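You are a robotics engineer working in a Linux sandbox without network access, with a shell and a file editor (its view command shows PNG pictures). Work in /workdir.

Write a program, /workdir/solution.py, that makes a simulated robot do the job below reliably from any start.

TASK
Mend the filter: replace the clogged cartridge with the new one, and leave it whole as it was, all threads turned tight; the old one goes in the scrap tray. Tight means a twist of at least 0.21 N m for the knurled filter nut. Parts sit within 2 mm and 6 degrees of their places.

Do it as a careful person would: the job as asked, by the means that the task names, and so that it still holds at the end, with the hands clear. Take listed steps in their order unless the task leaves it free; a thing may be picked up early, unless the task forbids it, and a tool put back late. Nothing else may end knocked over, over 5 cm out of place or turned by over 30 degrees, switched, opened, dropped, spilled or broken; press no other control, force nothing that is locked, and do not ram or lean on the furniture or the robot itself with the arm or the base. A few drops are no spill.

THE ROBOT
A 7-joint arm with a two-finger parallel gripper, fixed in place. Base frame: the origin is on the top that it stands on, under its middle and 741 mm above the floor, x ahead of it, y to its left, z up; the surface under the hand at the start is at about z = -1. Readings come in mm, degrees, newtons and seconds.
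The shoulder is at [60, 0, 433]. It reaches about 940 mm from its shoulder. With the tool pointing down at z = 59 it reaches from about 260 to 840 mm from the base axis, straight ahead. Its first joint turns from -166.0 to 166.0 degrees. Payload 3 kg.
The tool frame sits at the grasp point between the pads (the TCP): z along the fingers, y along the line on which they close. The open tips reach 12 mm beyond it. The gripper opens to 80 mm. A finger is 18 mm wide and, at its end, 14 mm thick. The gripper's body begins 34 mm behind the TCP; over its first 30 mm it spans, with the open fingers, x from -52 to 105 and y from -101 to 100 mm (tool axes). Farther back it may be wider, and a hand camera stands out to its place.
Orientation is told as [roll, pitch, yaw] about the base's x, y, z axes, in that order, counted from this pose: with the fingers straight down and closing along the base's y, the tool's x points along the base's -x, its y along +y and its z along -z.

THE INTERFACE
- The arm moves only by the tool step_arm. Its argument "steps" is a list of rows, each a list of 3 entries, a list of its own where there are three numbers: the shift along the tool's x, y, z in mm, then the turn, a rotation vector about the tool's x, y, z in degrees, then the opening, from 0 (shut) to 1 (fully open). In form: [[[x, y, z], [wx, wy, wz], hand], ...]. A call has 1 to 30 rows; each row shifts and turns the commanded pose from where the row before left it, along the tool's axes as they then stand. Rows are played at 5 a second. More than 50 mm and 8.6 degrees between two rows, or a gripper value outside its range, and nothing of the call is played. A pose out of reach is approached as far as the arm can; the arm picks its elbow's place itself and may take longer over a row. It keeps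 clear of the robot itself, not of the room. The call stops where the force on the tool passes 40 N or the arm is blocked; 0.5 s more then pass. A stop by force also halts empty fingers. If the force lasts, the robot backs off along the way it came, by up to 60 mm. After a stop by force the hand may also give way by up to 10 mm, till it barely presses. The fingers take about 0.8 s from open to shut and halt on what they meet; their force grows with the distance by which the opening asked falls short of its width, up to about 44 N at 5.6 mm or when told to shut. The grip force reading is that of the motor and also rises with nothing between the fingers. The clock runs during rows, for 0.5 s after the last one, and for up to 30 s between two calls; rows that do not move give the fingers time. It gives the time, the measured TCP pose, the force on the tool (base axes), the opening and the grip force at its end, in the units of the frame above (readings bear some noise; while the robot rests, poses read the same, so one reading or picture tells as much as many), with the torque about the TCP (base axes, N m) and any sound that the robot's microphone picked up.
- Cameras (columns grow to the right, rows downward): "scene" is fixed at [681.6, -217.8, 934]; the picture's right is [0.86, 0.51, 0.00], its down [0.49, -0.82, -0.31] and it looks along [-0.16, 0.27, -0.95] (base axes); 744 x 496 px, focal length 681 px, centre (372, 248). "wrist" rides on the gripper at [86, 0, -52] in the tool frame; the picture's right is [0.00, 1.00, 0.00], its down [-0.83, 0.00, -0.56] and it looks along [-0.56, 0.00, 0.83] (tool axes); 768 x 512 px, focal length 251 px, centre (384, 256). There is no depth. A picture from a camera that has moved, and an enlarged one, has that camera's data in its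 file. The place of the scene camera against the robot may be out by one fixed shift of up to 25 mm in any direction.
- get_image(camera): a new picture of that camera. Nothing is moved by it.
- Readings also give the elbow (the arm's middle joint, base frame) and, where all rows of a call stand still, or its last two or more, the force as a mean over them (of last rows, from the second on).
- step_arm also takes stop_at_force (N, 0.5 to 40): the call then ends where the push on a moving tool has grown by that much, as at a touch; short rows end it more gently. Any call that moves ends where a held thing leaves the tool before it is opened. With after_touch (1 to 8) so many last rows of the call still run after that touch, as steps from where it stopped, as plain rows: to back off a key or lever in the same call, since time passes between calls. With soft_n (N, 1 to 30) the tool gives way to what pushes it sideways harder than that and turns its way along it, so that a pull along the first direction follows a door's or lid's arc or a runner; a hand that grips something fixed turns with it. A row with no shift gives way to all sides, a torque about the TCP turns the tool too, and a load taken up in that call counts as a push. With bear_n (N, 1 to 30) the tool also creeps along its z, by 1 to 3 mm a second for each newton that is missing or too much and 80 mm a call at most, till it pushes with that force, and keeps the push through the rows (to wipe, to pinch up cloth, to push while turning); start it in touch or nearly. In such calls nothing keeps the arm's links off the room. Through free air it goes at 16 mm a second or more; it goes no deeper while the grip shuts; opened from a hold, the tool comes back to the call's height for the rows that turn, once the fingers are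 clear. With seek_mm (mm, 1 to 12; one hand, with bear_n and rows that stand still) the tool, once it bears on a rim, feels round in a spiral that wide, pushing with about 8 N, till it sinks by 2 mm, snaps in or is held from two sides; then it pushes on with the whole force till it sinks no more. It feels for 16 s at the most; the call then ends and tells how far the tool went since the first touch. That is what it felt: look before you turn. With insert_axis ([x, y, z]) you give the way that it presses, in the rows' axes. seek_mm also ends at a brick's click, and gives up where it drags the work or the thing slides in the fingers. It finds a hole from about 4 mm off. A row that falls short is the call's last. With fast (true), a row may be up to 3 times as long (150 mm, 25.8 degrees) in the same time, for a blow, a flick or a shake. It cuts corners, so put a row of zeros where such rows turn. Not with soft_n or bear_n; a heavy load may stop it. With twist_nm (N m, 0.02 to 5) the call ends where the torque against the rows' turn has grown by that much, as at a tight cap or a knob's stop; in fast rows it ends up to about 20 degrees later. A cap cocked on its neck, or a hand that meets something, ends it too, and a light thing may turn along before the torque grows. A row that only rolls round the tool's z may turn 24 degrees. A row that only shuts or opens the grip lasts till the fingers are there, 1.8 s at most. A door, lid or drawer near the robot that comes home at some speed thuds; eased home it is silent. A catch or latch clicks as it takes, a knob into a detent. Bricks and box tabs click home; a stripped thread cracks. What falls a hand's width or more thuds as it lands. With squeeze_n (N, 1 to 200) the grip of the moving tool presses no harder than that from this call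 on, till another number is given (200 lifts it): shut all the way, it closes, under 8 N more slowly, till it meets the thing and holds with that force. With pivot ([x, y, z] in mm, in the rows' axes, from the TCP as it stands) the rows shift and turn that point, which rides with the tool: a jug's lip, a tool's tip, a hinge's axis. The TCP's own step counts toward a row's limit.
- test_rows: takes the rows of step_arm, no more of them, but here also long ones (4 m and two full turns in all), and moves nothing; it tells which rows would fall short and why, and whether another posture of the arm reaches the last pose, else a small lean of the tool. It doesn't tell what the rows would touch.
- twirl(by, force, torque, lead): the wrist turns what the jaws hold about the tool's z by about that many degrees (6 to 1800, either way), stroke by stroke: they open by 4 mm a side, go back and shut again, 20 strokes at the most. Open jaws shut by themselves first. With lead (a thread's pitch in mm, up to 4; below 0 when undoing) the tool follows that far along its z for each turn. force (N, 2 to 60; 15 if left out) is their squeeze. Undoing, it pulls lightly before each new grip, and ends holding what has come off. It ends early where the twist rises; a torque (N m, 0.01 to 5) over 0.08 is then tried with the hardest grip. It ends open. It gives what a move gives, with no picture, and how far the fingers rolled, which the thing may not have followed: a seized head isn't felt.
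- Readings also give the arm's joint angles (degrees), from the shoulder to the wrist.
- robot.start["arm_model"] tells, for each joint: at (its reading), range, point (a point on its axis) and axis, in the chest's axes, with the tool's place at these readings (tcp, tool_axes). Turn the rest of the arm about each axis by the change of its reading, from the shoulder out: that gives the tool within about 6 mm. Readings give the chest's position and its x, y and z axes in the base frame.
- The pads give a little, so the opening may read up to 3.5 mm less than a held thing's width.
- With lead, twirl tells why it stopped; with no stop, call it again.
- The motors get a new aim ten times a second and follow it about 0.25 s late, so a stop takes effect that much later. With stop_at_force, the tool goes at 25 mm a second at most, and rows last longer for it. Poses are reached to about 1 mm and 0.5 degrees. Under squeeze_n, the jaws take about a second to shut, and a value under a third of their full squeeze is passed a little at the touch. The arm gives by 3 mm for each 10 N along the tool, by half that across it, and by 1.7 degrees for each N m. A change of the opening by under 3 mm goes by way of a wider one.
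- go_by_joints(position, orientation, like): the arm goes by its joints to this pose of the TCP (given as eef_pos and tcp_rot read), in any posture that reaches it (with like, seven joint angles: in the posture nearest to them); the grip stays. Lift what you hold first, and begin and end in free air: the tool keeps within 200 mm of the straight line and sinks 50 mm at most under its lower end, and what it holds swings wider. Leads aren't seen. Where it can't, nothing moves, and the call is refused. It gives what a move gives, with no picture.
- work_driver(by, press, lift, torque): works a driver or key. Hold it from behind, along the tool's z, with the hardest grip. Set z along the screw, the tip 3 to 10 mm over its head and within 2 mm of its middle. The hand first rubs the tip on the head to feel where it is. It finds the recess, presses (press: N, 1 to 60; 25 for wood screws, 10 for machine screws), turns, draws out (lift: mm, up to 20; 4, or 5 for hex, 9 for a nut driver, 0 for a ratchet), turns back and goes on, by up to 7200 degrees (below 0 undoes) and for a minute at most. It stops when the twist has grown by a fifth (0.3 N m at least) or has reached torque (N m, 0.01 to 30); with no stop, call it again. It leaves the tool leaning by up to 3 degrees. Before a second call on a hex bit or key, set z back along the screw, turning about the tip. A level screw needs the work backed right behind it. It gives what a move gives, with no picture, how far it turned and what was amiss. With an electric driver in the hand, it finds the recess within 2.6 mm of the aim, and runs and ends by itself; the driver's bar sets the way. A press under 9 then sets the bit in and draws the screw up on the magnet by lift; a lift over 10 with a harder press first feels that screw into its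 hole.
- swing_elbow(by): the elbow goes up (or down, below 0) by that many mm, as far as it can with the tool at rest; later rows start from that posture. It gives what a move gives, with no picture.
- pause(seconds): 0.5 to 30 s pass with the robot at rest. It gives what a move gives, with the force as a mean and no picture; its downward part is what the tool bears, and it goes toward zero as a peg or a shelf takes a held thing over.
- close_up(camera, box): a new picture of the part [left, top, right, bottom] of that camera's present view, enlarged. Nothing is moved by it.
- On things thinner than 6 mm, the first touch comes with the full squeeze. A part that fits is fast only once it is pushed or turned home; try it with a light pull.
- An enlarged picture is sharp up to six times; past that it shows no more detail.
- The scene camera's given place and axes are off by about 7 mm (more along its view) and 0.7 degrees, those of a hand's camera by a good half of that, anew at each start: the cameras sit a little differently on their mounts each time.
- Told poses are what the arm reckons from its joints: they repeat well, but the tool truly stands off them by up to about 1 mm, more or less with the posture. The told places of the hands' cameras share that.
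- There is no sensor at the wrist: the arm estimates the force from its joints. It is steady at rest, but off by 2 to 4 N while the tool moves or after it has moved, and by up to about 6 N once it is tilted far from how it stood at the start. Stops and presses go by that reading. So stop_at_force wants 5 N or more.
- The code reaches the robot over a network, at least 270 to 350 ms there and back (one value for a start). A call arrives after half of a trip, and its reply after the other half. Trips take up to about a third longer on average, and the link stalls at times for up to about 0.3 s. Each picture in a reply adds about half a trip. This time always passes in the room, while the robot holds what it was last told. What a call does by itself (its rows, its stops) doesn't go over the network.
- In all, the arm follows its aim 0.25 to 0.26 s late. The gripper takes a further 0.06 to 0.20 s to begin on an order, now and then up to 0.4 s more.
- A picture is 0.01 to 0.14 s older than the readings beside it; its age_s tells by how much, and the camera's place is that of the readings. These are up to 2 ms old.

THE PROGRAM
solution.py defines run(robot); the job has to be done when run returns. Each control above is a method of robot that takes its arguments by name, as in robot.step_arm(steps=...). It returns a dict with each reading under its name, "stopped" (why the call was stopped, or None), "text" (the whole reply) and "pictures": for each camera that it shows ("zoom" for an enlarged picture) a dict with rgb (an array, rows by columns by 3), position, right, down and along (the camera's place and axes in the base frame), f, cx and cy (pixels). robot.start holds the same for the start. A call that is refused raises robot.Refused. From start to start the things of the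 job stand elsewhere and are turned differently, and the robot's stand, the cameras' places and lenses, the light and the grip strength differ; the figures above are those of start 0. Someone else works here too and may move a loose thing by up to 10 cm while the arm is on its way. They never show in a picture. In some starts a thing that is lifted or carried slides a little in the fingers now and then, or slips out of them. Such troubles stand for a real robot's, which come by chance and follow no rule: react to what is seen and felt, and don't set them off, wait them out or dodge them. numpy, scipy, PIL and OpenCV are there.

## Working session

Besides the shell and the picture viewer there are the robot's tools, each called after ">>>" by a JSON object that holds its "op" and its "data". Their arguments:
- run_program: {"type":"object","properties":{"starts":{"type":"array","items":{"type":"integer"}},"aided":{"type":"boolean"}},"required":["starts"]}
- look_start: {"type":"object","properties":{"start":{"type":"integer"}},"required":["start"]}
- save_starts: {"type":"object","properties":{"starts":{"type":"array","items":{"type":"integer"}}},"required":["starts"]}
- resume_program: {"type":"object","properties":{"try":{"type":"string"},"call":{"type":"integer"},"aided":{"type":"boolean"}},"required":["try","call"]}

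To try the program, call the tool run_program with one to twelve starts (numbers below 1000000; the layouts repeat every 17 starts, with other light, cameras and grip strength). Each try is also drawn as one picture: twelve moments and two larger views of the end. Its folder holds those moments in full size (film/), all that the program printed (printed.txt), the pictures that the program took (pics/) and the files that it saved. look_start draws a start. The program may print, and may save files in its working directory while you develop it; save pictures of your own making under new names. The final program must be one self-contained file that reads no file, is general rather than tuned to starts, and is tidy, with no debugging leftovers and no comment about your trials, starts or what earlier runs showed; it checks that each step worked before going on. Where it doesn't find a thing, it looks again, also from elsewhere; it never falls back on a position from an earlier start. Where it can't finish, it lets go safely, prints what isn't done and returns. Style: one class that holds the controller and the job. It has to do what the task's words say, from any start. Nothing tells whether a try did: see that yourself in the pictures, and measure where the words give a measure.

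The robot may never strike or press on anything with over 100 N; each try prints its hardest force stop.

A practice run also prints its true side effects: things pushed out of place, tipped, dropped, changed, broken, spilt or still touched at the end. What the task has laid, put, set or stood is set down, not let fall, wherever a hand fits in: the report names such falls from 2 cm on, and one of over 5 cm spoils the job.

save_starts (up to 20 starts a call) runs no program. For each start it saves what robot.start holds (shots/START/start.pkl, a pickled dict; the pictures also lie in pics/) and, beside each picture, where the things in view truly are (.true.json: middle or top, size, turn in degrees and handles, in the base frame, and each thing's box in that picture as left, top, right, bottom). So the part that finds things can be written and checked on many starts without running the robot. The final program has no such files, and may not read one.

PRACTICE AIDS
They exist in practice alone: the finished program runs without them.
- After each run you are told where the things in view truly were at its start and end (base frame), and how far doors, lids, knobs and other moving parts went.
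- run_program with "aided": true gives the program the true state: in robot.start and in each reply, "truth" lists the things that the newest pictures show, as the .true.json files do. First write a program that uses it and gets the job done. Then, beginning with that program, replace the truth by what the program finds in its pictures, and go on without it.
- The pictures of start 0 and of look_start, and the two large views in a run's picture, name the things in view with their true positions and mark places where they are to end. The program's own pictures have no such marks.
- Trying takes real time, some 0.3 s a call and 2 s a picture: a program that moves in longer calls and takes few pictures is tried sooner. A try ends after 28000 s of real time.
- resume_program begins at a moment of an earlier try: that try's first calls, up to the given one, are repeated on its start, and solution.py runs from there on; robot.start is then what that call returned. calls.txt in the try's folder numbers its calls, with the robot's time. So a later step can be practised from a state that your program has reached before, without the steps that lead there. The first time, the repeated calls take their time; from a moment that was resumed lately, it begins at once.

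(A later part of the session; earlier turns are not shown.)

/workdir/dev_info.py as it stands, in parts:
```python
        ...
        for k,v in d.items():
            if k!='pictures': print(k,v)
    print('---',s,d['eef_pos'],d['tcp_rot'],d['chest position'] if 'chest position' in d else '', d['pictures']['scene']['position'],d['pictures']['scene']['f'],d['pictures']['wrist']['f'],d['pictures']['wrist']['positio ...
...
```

View /workdir/m_scene0.png

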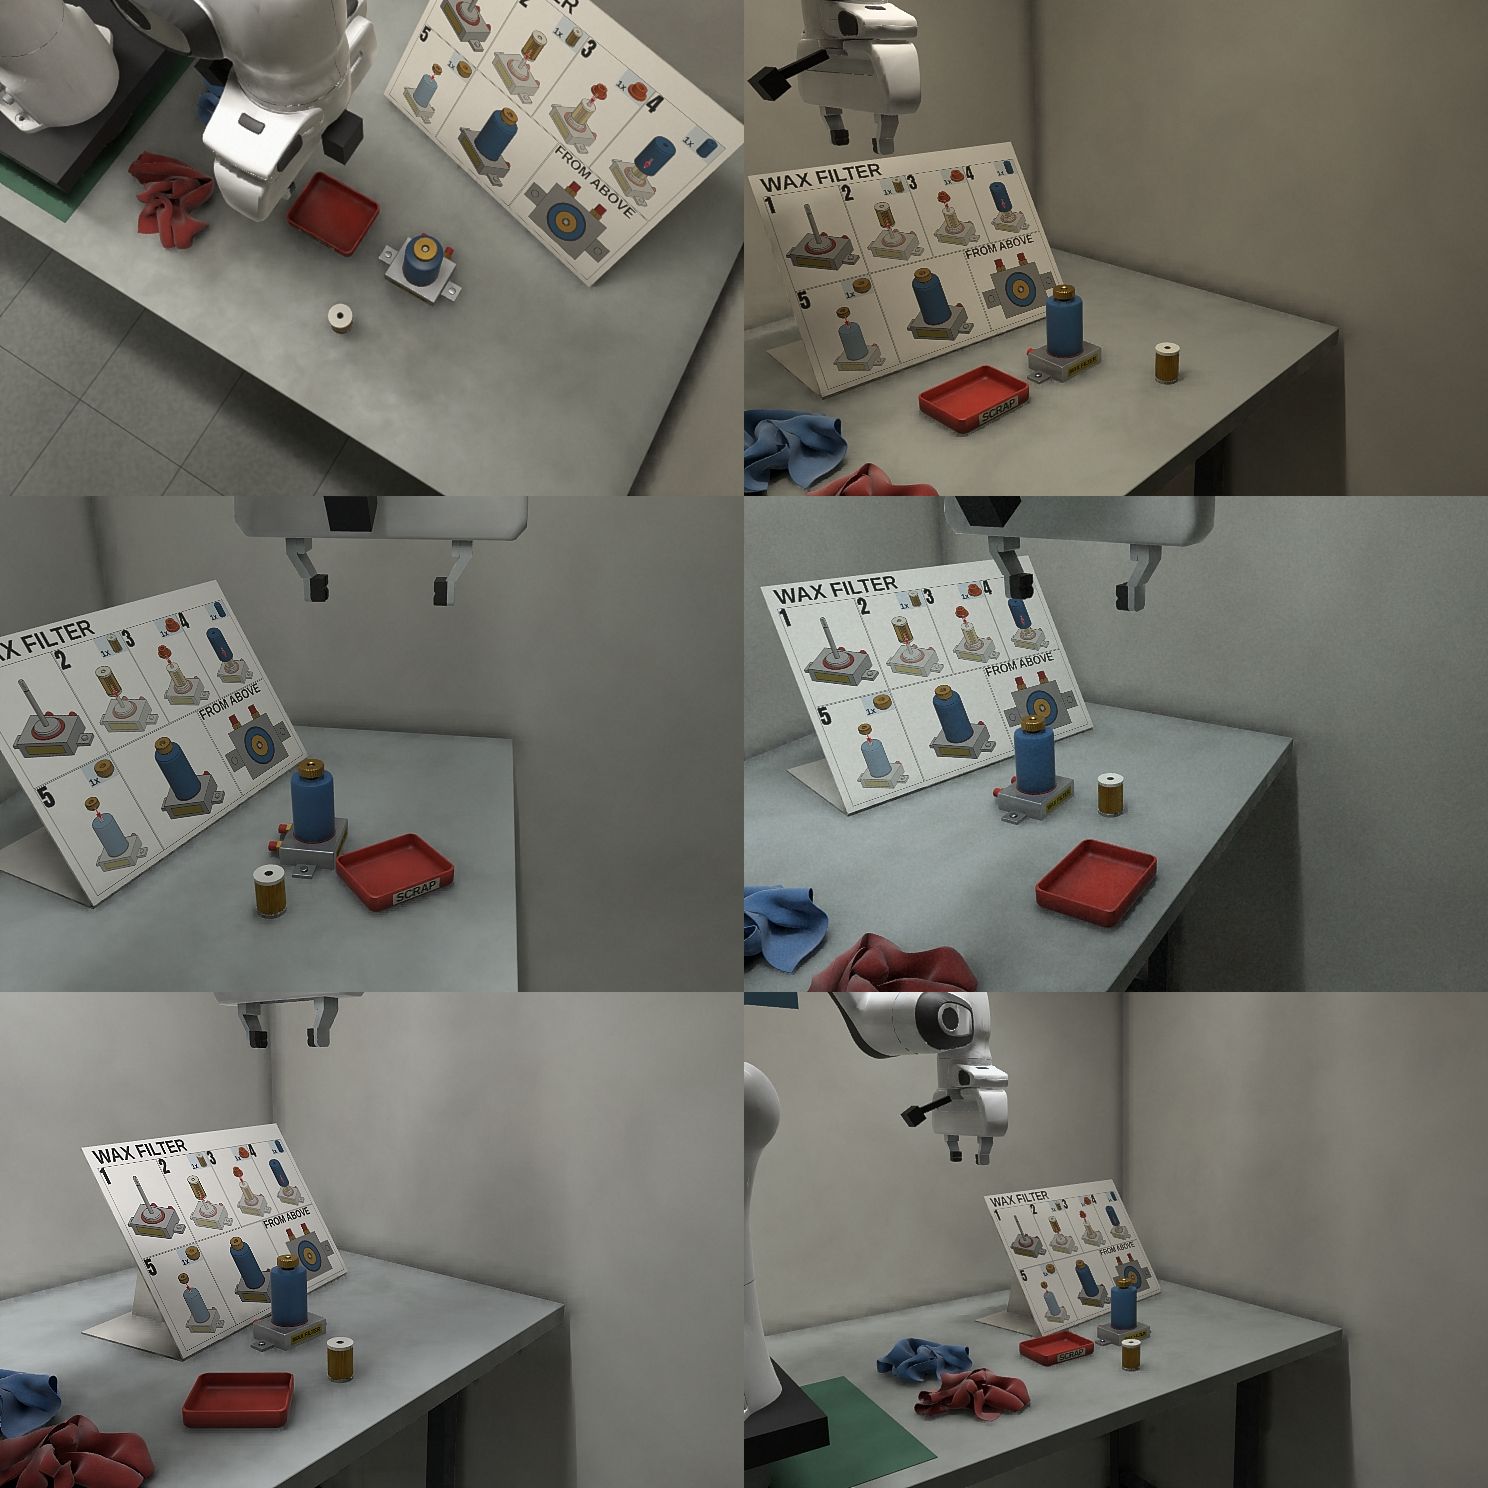

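View /workdir/m_scene1.png

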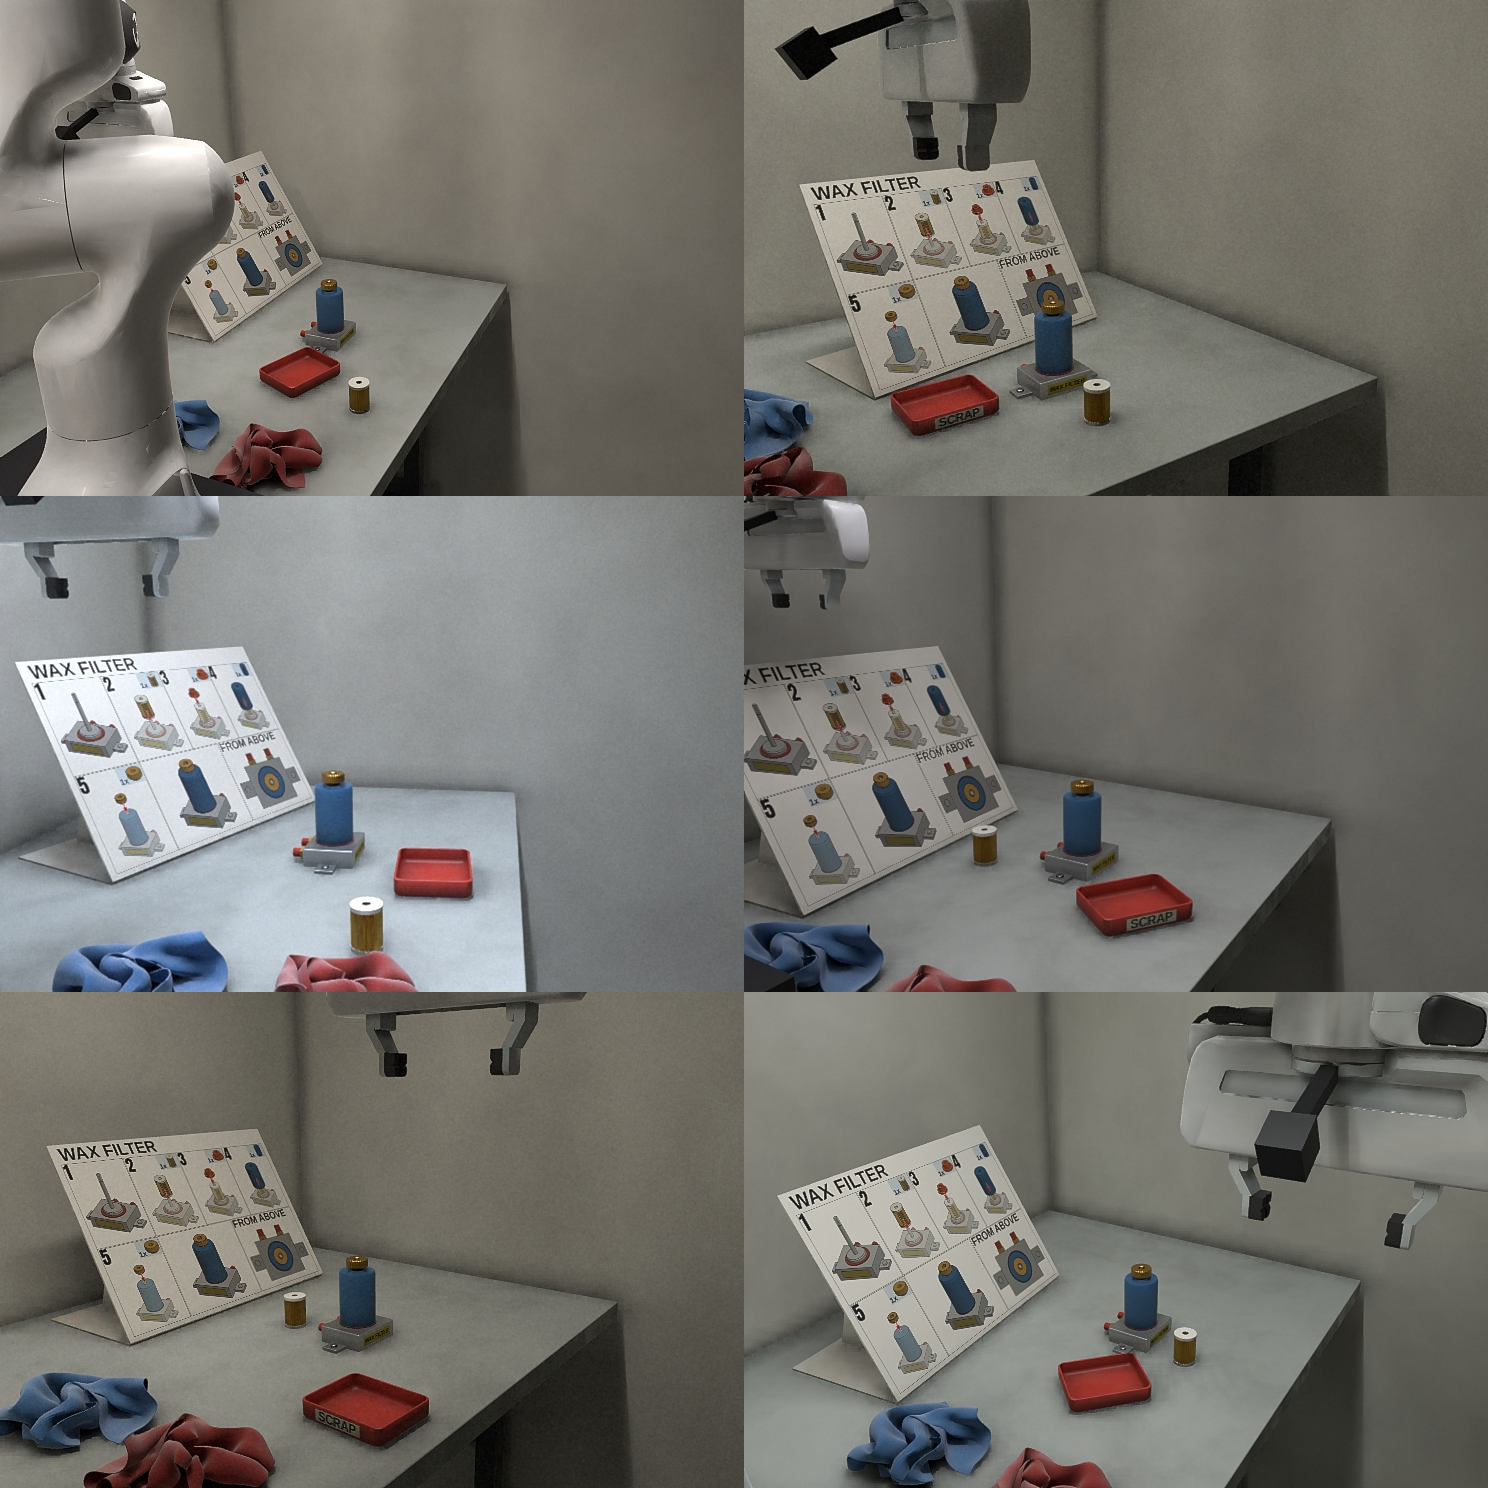

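View /workdir/m_scene2.png

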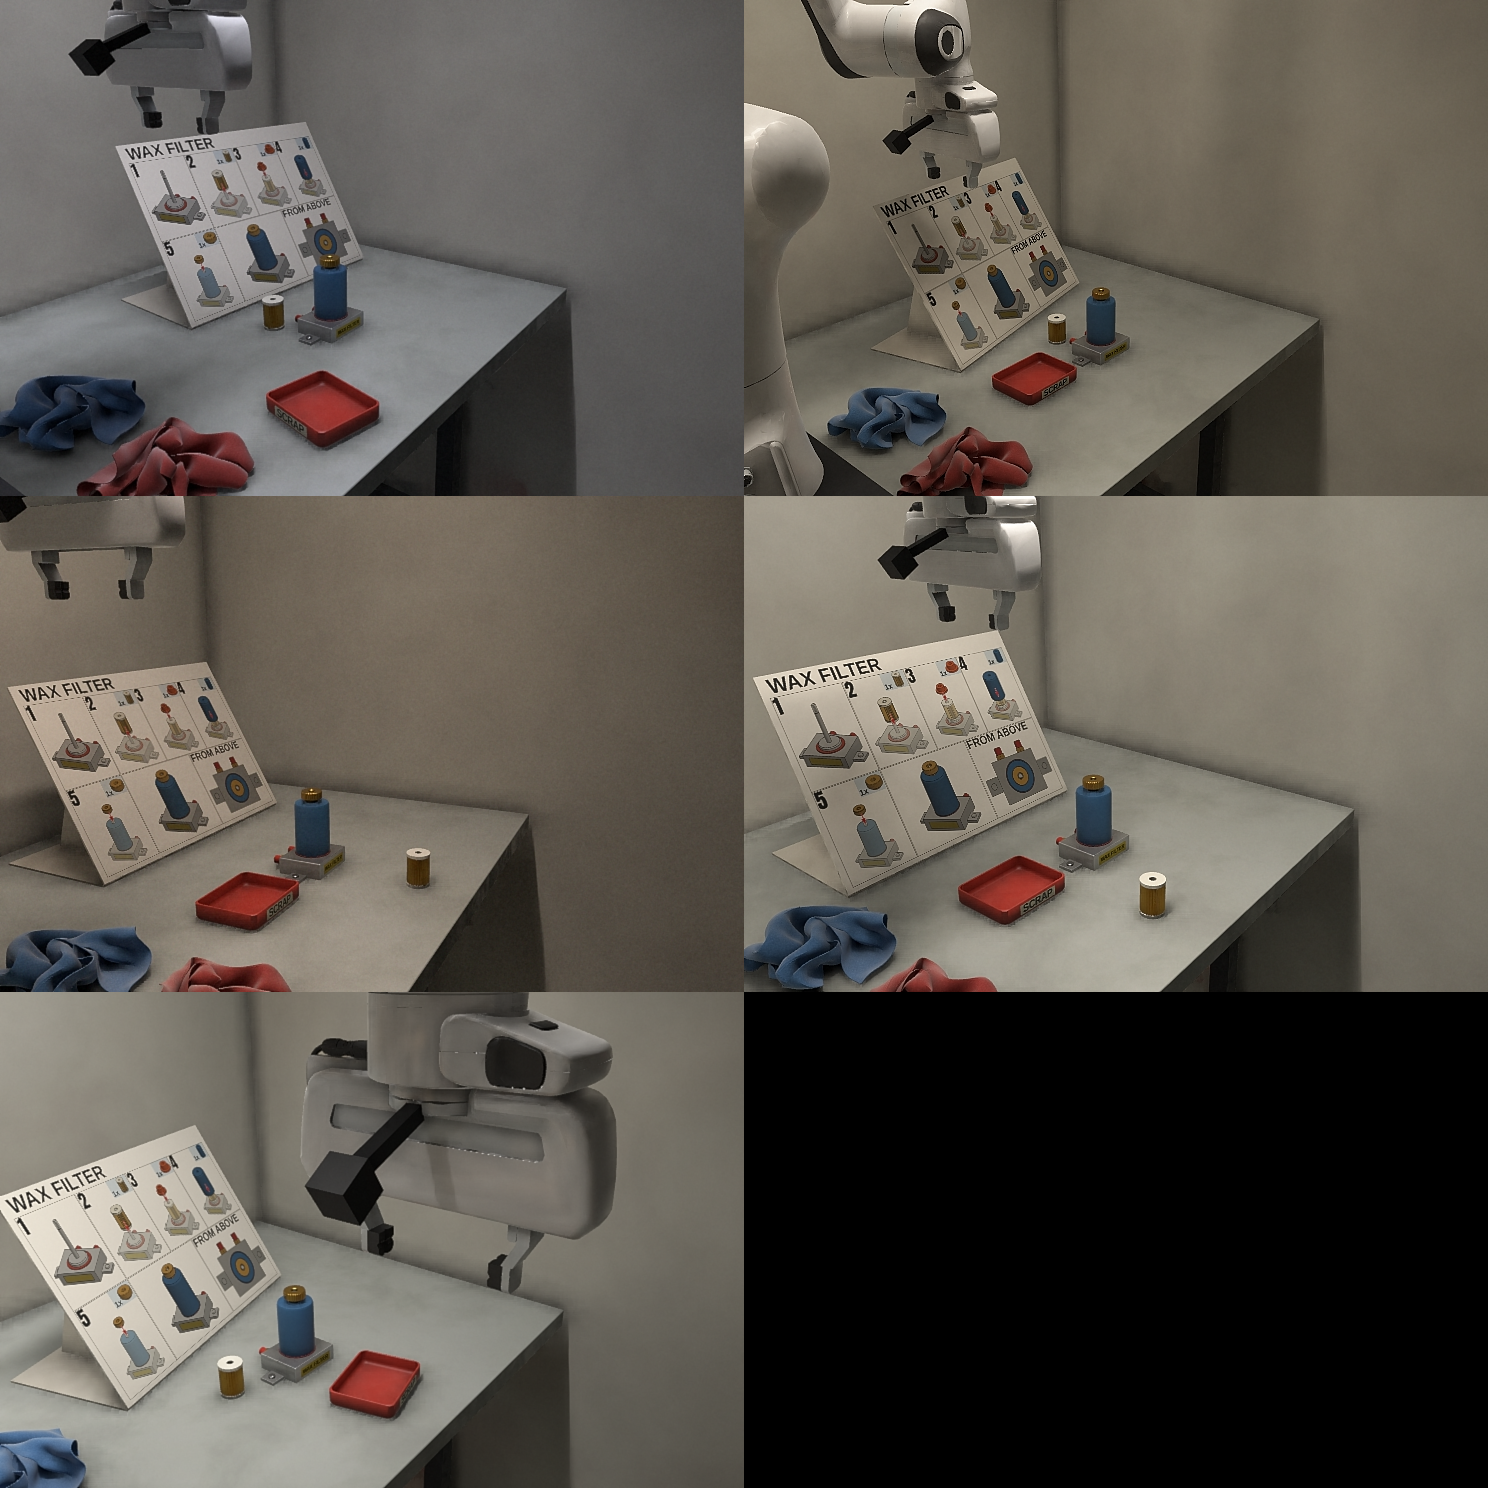

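View /workdir/m_wrist0.png

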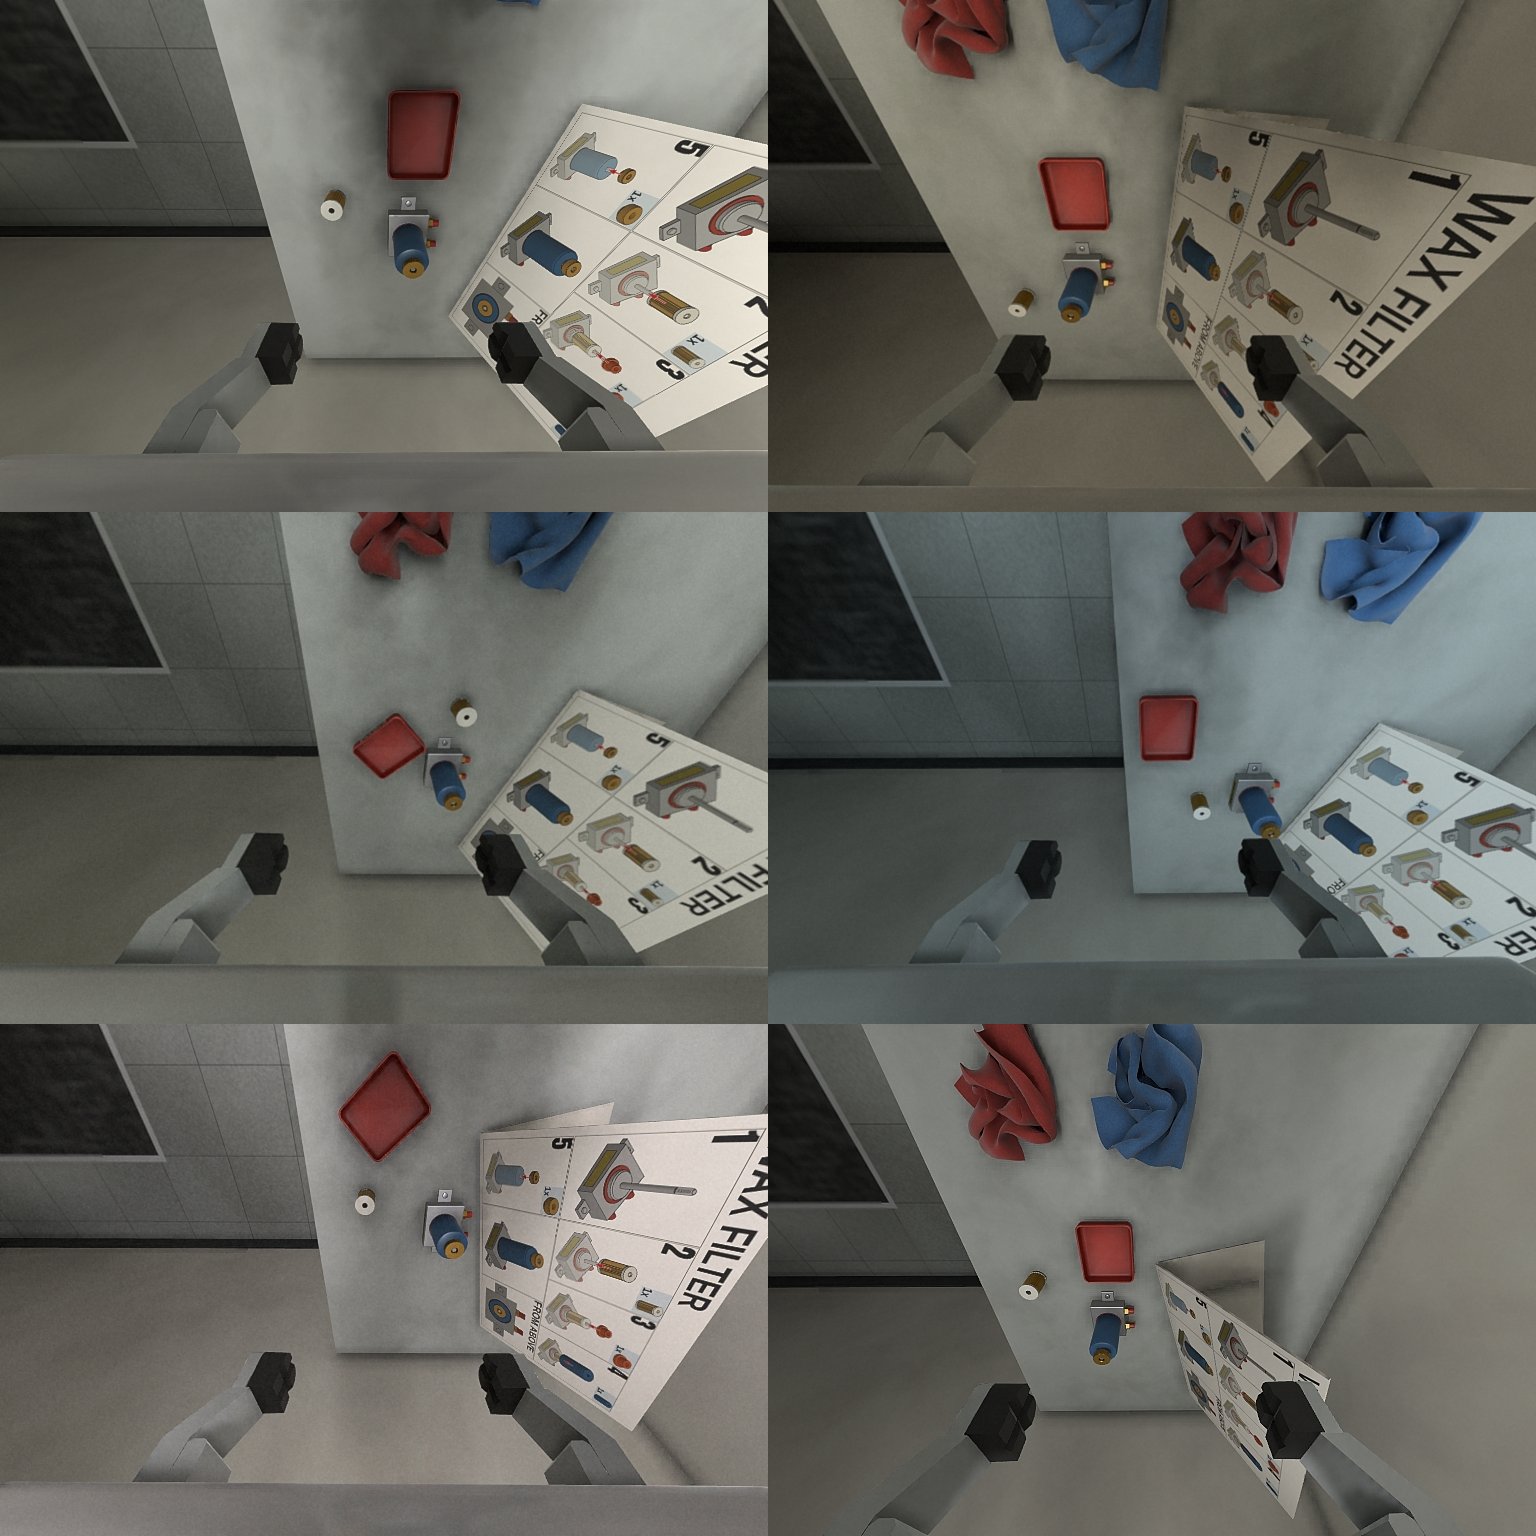

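View /workdir/m_wrist1.png

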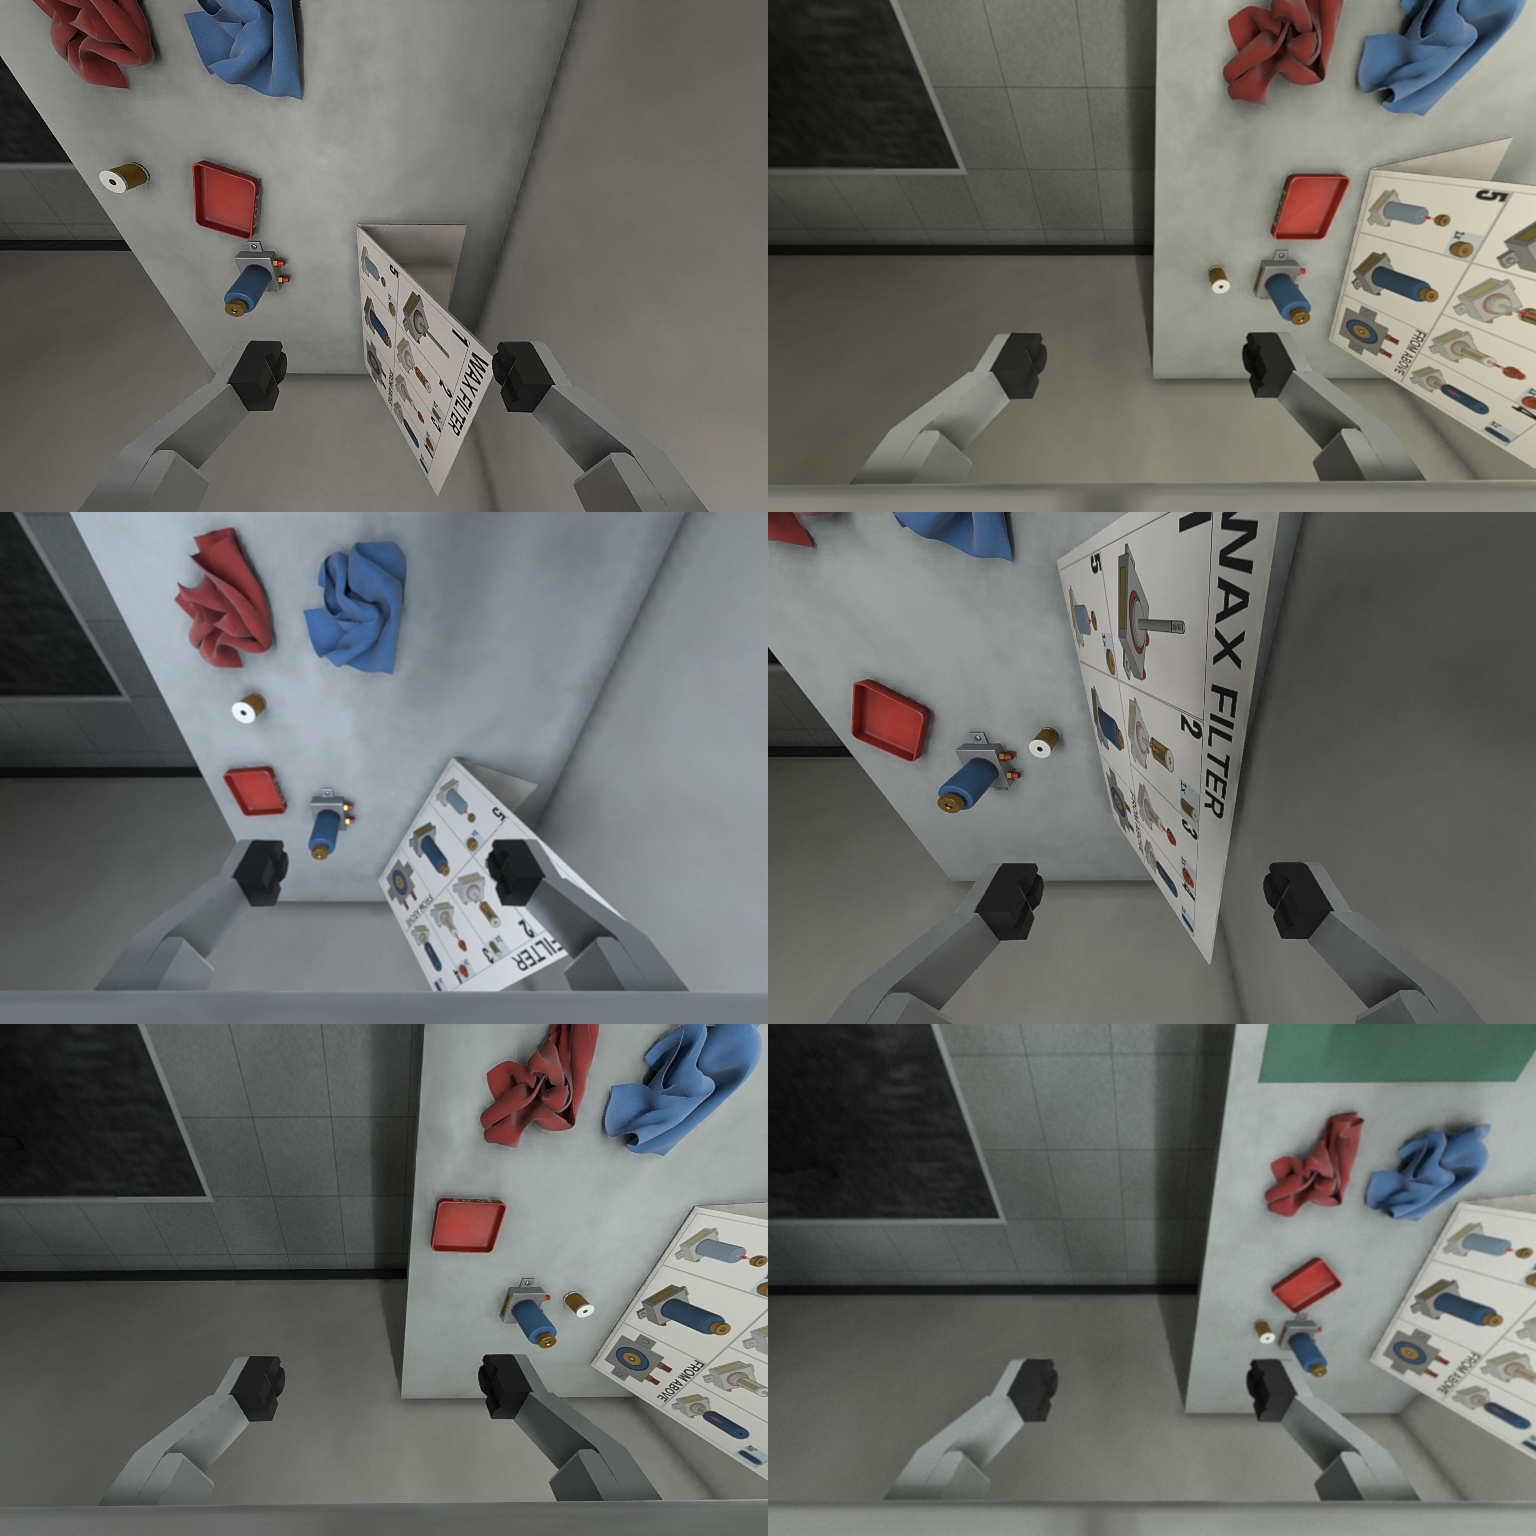

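View /workdir/m_wrist2.png

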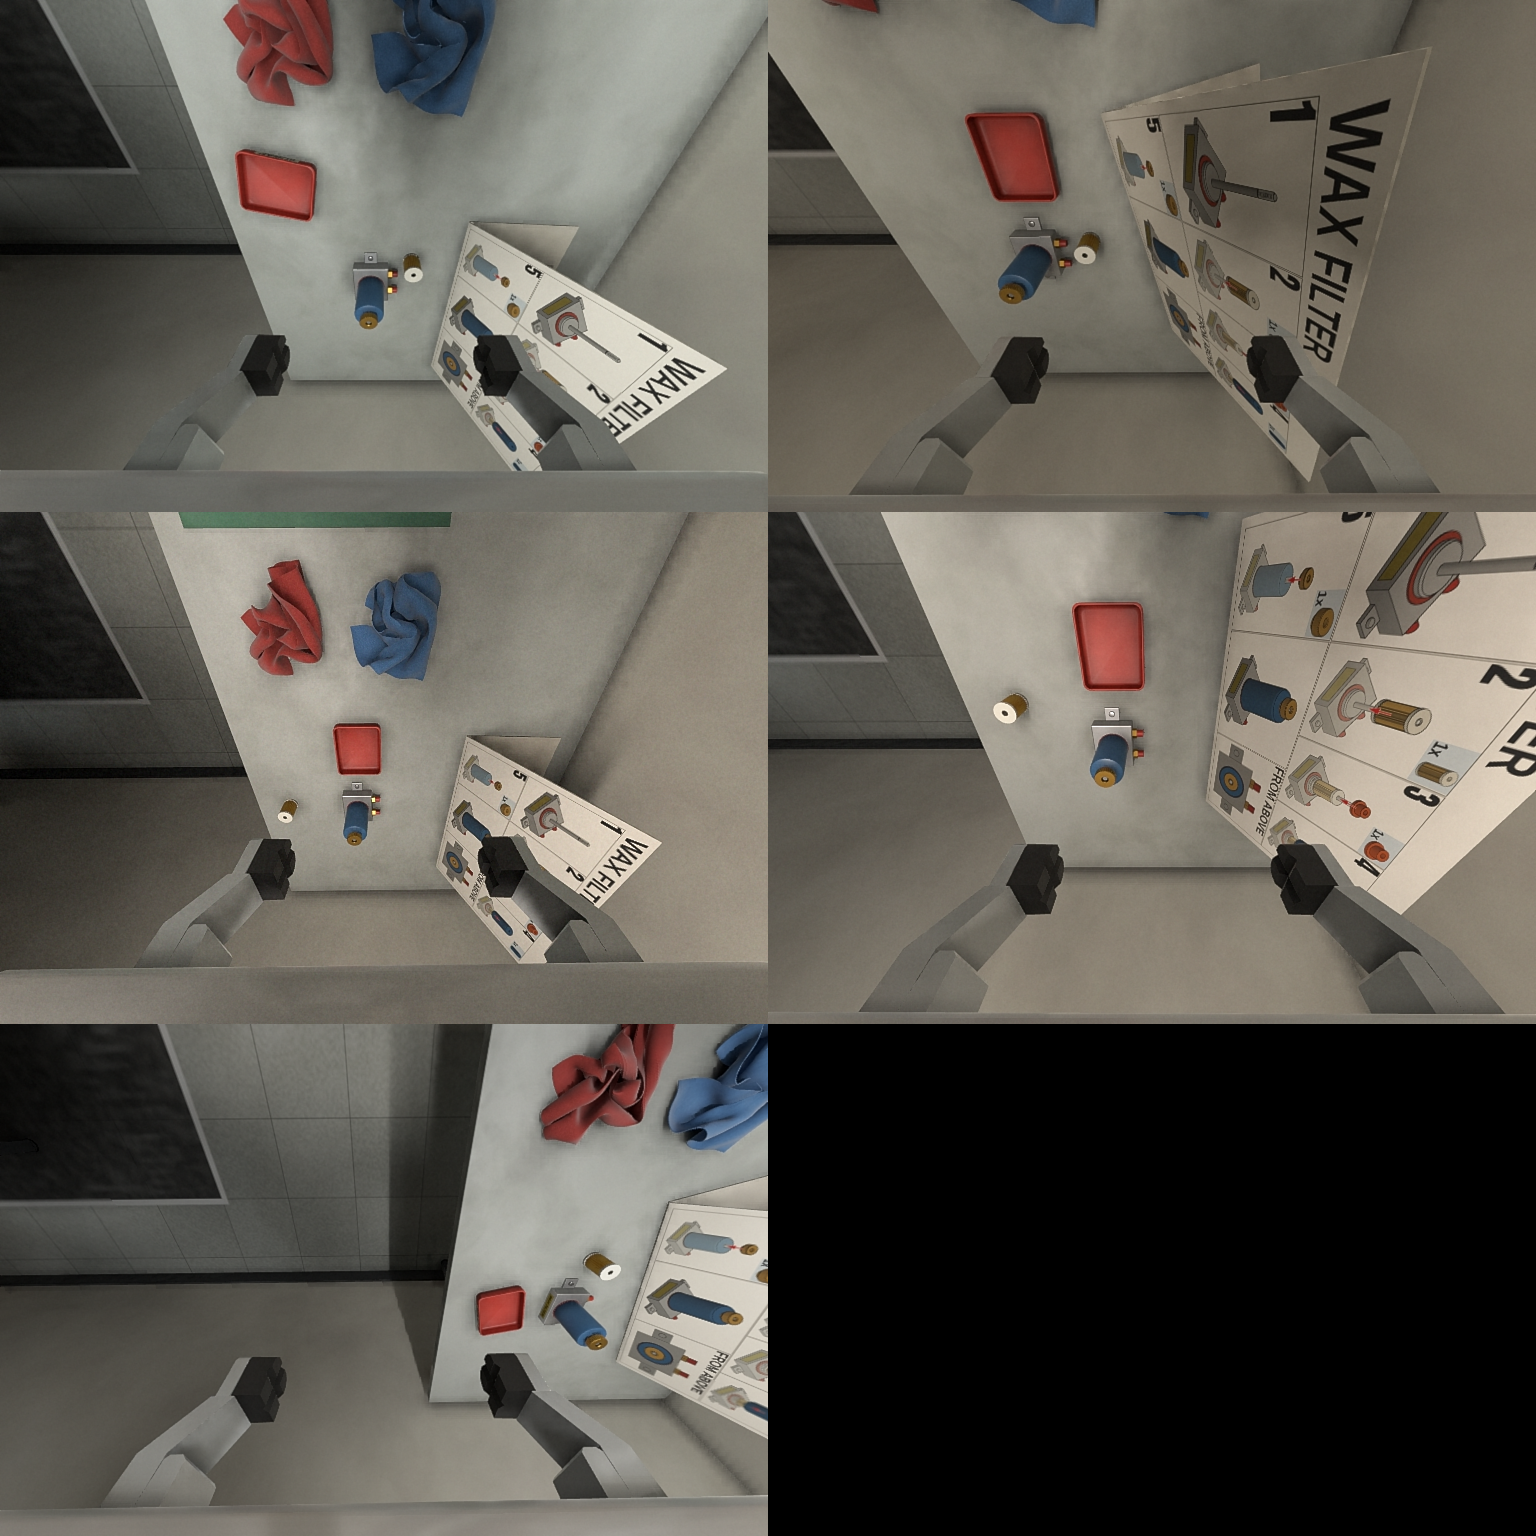

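```bash
cd /workdir; cat > solution.py <<'E'
import numpy as np, cv2, pickle, time
from scipy.spatial.transform import Rotation as Rot
R0=np.diag([-1.,1,-1])
def run(robot):
    S={'r':robot.start}
    def pose():
        r=S['r']; return np.array(r['eef_pos']), Rot.from_euler('xyz',r['tcp_rot'],degrees=True).as_matrix()@R0
    def call(name,**k):
        r=getattr(robot,name)(**k)
        print('>>',name,{a:b for a,b in k.items() if a!='steps'},list(r.get('pictures',{}).keys()))
        print(r['text'] if name!='step_arm' else r['text'].split('elbow')[0].replace('\n',' | '))
        if 'eef_pos' in r: S['r']=r
        return r
    def move(p,yaw=0,hand=1,step=30,**k):
        p0,Ra=pose(); Rb=Rot.from_euler('z',yaw,degrees=True).as_matrix()@R0
        w=Rot.from_matrix(Ra.T@Rb).as_rotvec(degrees=True); d=np.array(p)-p0
        n=int(max(1,np.ceil(np.linalg.norm(d)/step),np.ceil(np.linalg.norm(w)/8)))
        rows=[];R=Ra
        for i in range(n):
            rows.append([(R.T@d/n).tolist(),(w/n).tolist(),hand]); R=R@Rot.from_rotvec(w/n,degrees=True).as_matrix()
        print('target',p,yaw)
        return call('step_arm',steps=rows,**k)
    print(robot.start['truth'])
    T={t['name']:t for t in robot.start['truth']}
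    c=np.array(T['knurled filter nut']['centre'])
    r=call('close_up',camera='scene',box=[20,70,320,270])
    print(r.keys(), {k:v for k,v in r['pictures']['zoom'].items() if k!='rgb'}, r['pictures']['zoom']['rgb'].shape)
    r=call('close_up',camera='scene',box=[160,75,280,185])
    r=move([c[0],c[1],300]); print(r['text']); print(r.keys())
    move([c[0],c[1],300])
    move([c[0],c[1],160])
    move([c[0],c[1],160])
    r=call('get_image',camera='wrist')
    r=call('close_up',camera='wrist',box=[290,200,482,328])
    print(r.keys(), {k:v for k,v in r['pictures']['zoom'].items() if k!='rgb'}, r['pictures']['zoom']['rgb'].shape)
    move([c[0],c[1],112],hand=.6,step=15)
    move([c[0],c[1],112],hand=.6,step=15)
    r=call('get_image',camera='wrist')
    r=call('close_up',camera='scene',box=[220,170,370,270])
    r=call('twirl',by=-1800,force=25,lead=-1.5)
    r=call('get_image',camera='wrist'); print(r.get('truth'))
    r=call('close_up',camera='scene',box=[220,170,370,270])
E
```

```text
(no output)
```

>>> {"op": "run_program", "data": {"starts": [3], "aided": true}}

```text
start 3: the program ran to its end; ended at 82 s after 15 calls; force stops 0; side effects: none; picture: runs/002_start3/film.png
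truly, at the start (base frame, mm): new cartridge middle [682.0, -107.0, 22.0], turned 48.0 degrees; filter cover middle [660.0, -11.0, 61.0], turned 0.0 degrees; knurled filter nut middle [660.0, -11.0, 106.0], turned 0.0 degrees; scrap tray top [526.0, -175.0, 3.0], turned 1.0 degrees; scrap tray middle [526.0, -175.0, 10.0], turned -179.0 degrees; red cloth middle [291.0, -97.0, 16.0], its own corners [[352.0, -107.0, -1.0], [280.0, -168.0, 1.0], [243.0, -73.0, -1.0], [242.0, -95.0, 59.0]], 20% lying open; blue cloth middle [291.0, 78.0, 15.0], its own corners [[288.0, 133.0, -1.0], [258.0, 89.0, -1.0], [294.0, -2.0, 1.0], [362.0, 84.0, 0.0]], 24% lying open
truly, at the end (base frame, mm): new cartridge middle [682.0, -107.0, 22.0], turned 48.0 degrees; filter cover middle [660.0, -11.0, 61.0], turned 0.0 degrees; knurled filter nut middle [660.0, -11.0, 109.0], turned -140.0 degrees; scrap tray top [526.0, -175.0, 3.0], turned 1.0 degrees; filter leaflet middle [747.0, 204.0, 131.0], turned -17.0 degrees; scrap tray middle [526.0, -175.0, 10.0], turned -179.0 degrees; red cloth middle [291.0, -97.0, 16.0], its own corners [[352.0, -107.0, -1.0], [280.0, -168.0, 1.0], [243.0, -73.0, -1.0], [242.0, -95.0, 59.0]], 20% lying open; blue cloth middle [291.0, 78.0, 15.0], its own corners [[288.0, 133.0, -1.0], [258.0, 89.0, -1.0], [294.0, -2.0, 1.0], [362.0, 84.0, 0.0]], 24% lying open
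, 37.1, -30.5] | 
target [np.float64(660.0), np.float64(-11.0), 112] 0
>> step_arm {} []
time: 11.6 | eef_pos: [659.8, -10.9, 111.4] | tcp_rot: [0.1, 0.2, 0.1] | ft_force: [0.0, -0.8, 0.6] | ft_torque: [0.1, 0.09, -0.07] | width: 48.0 | gripper_force: 0.1 | joint angles: [35.0, 48.3, -35.5, 110.4, 46.6, 36.9, -30.7] | 
>> get_image {'camera': 'wrist'} ['wrist']
taken
>> close_up {'camera': 'scene', 'box': [220, 170, 370, 270]} ['zoom']
4.96 times; it has an f, cx and cy of its own
>> twirl {'by': -1800, 'force': 25, 'lead': -1.5} []
time: 80.9
eef_pos: [659.5, -10.6, 116.2]
tcp_rot: [0.0, -0.2, -138.8]
ft_force: [1.0, 0.3, 2.4]
mean force: [0.94, 0.15, 2.44]
ft_torque: [0.04, 0.15, -0.13]
width: 45.6
gripper_force: 0.1
joint angles: [-33.6, 45.8, 31.8, 111.3, -41.4, 35.1, -195.5]
elbow: [312.9, -116.0, 602.9]
chest position: [-0.0, 0.0, 433.2]
chest axes: [[1.0, 0.0, 0.0], [0.0, 1.0, 0.0], [0.0, 0.0, 1.0]]
fingers rolled: -940.0
strokes: 6
>> get_image {'camera': 'wrist'} ['wrist']
taken
[{'name': 'new cartridge', 'centre': [682.0, -107.0, 22.0], 'size': [32.0, 32.0, 46.0], 'yaw': 48.0, 'tilt': 0, 'foot_top_z': [-1.0, 45.0]}, {'name': 'filter cover', 'centre': [660.0, -11.0, 61.0], 'size': [50.0, 50.0, 74.0], 'yaw': 0.0, 'tilt': 0, 'foot_top_z': [24.0, 98.0]}, {'name': 'knurled filter nut', 'centre': [660.0, -11.0, 109.0], 'size': [30.0, 30.0, 16.0], 'yaw': -140.0, 'tilt': 0, 'foot_top_z': [101.0, 117.0]}, {'name': 'scrap tray', 'top': [526.0, -175.0, 3.0], 'size': [100.0, 80.0], 'yaw': 1.0}, {'name': 'filter leaflet', 'centre': [747.0, 204.0, 131.0], 'size': [420.0, 193.0, 265.0], 'yaw': -17.0, 'tilt': 0, 'foot_top_z': [-1.0, 264.0]}, {'name': 'scrap tray', 'centre': [526.0, -175.0, 10.0], 'size': [110.0, 90.0, 22.0], 'yaw': -179.0, 'tilt': 0, 'foot_top_z': [-1.0, 21.0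]}, {'name': 'red cloth', 'centre': [291.0, -97.0, 16.0], 'corners': [[280.0, -168.0, 1.0], [355.0, -154.0, 6.0], [334.0, -48.0, 19.0], [213.0, -66.0, -1.0]], 'top_z': 59.0, 'own_corners': [[352.0, -107.0, -1.0], [280.0, -168.0, 1.0], [243.0, -73.0, -1.0], [242.0, -95.0, 59.0]], 'lies_open': 0.2}, {'name': 'blue cloth', 'centre': [291.0, 78.0, 15.0], 'corners': [[343.0, 9.0, 11.0], [377.0, 118.0, 2.0], [239.0, 132.0, 2.0], [249.0, 31.0, 14.0]], 'top_z': 52.0, 'own_corners': [[288.0, 133.0, -1.0], [258.0, 89.0, -1.0], [294.0, -2.0, 1.0], [362.0, 84.0, 0.0]], 'lies_open': 0.24}]
>> close_up {'camera': 'scene', 'box': [220, 170, 370, 270]} ['zoom']
4.96 times; it has an f, cx and cy of its own
```

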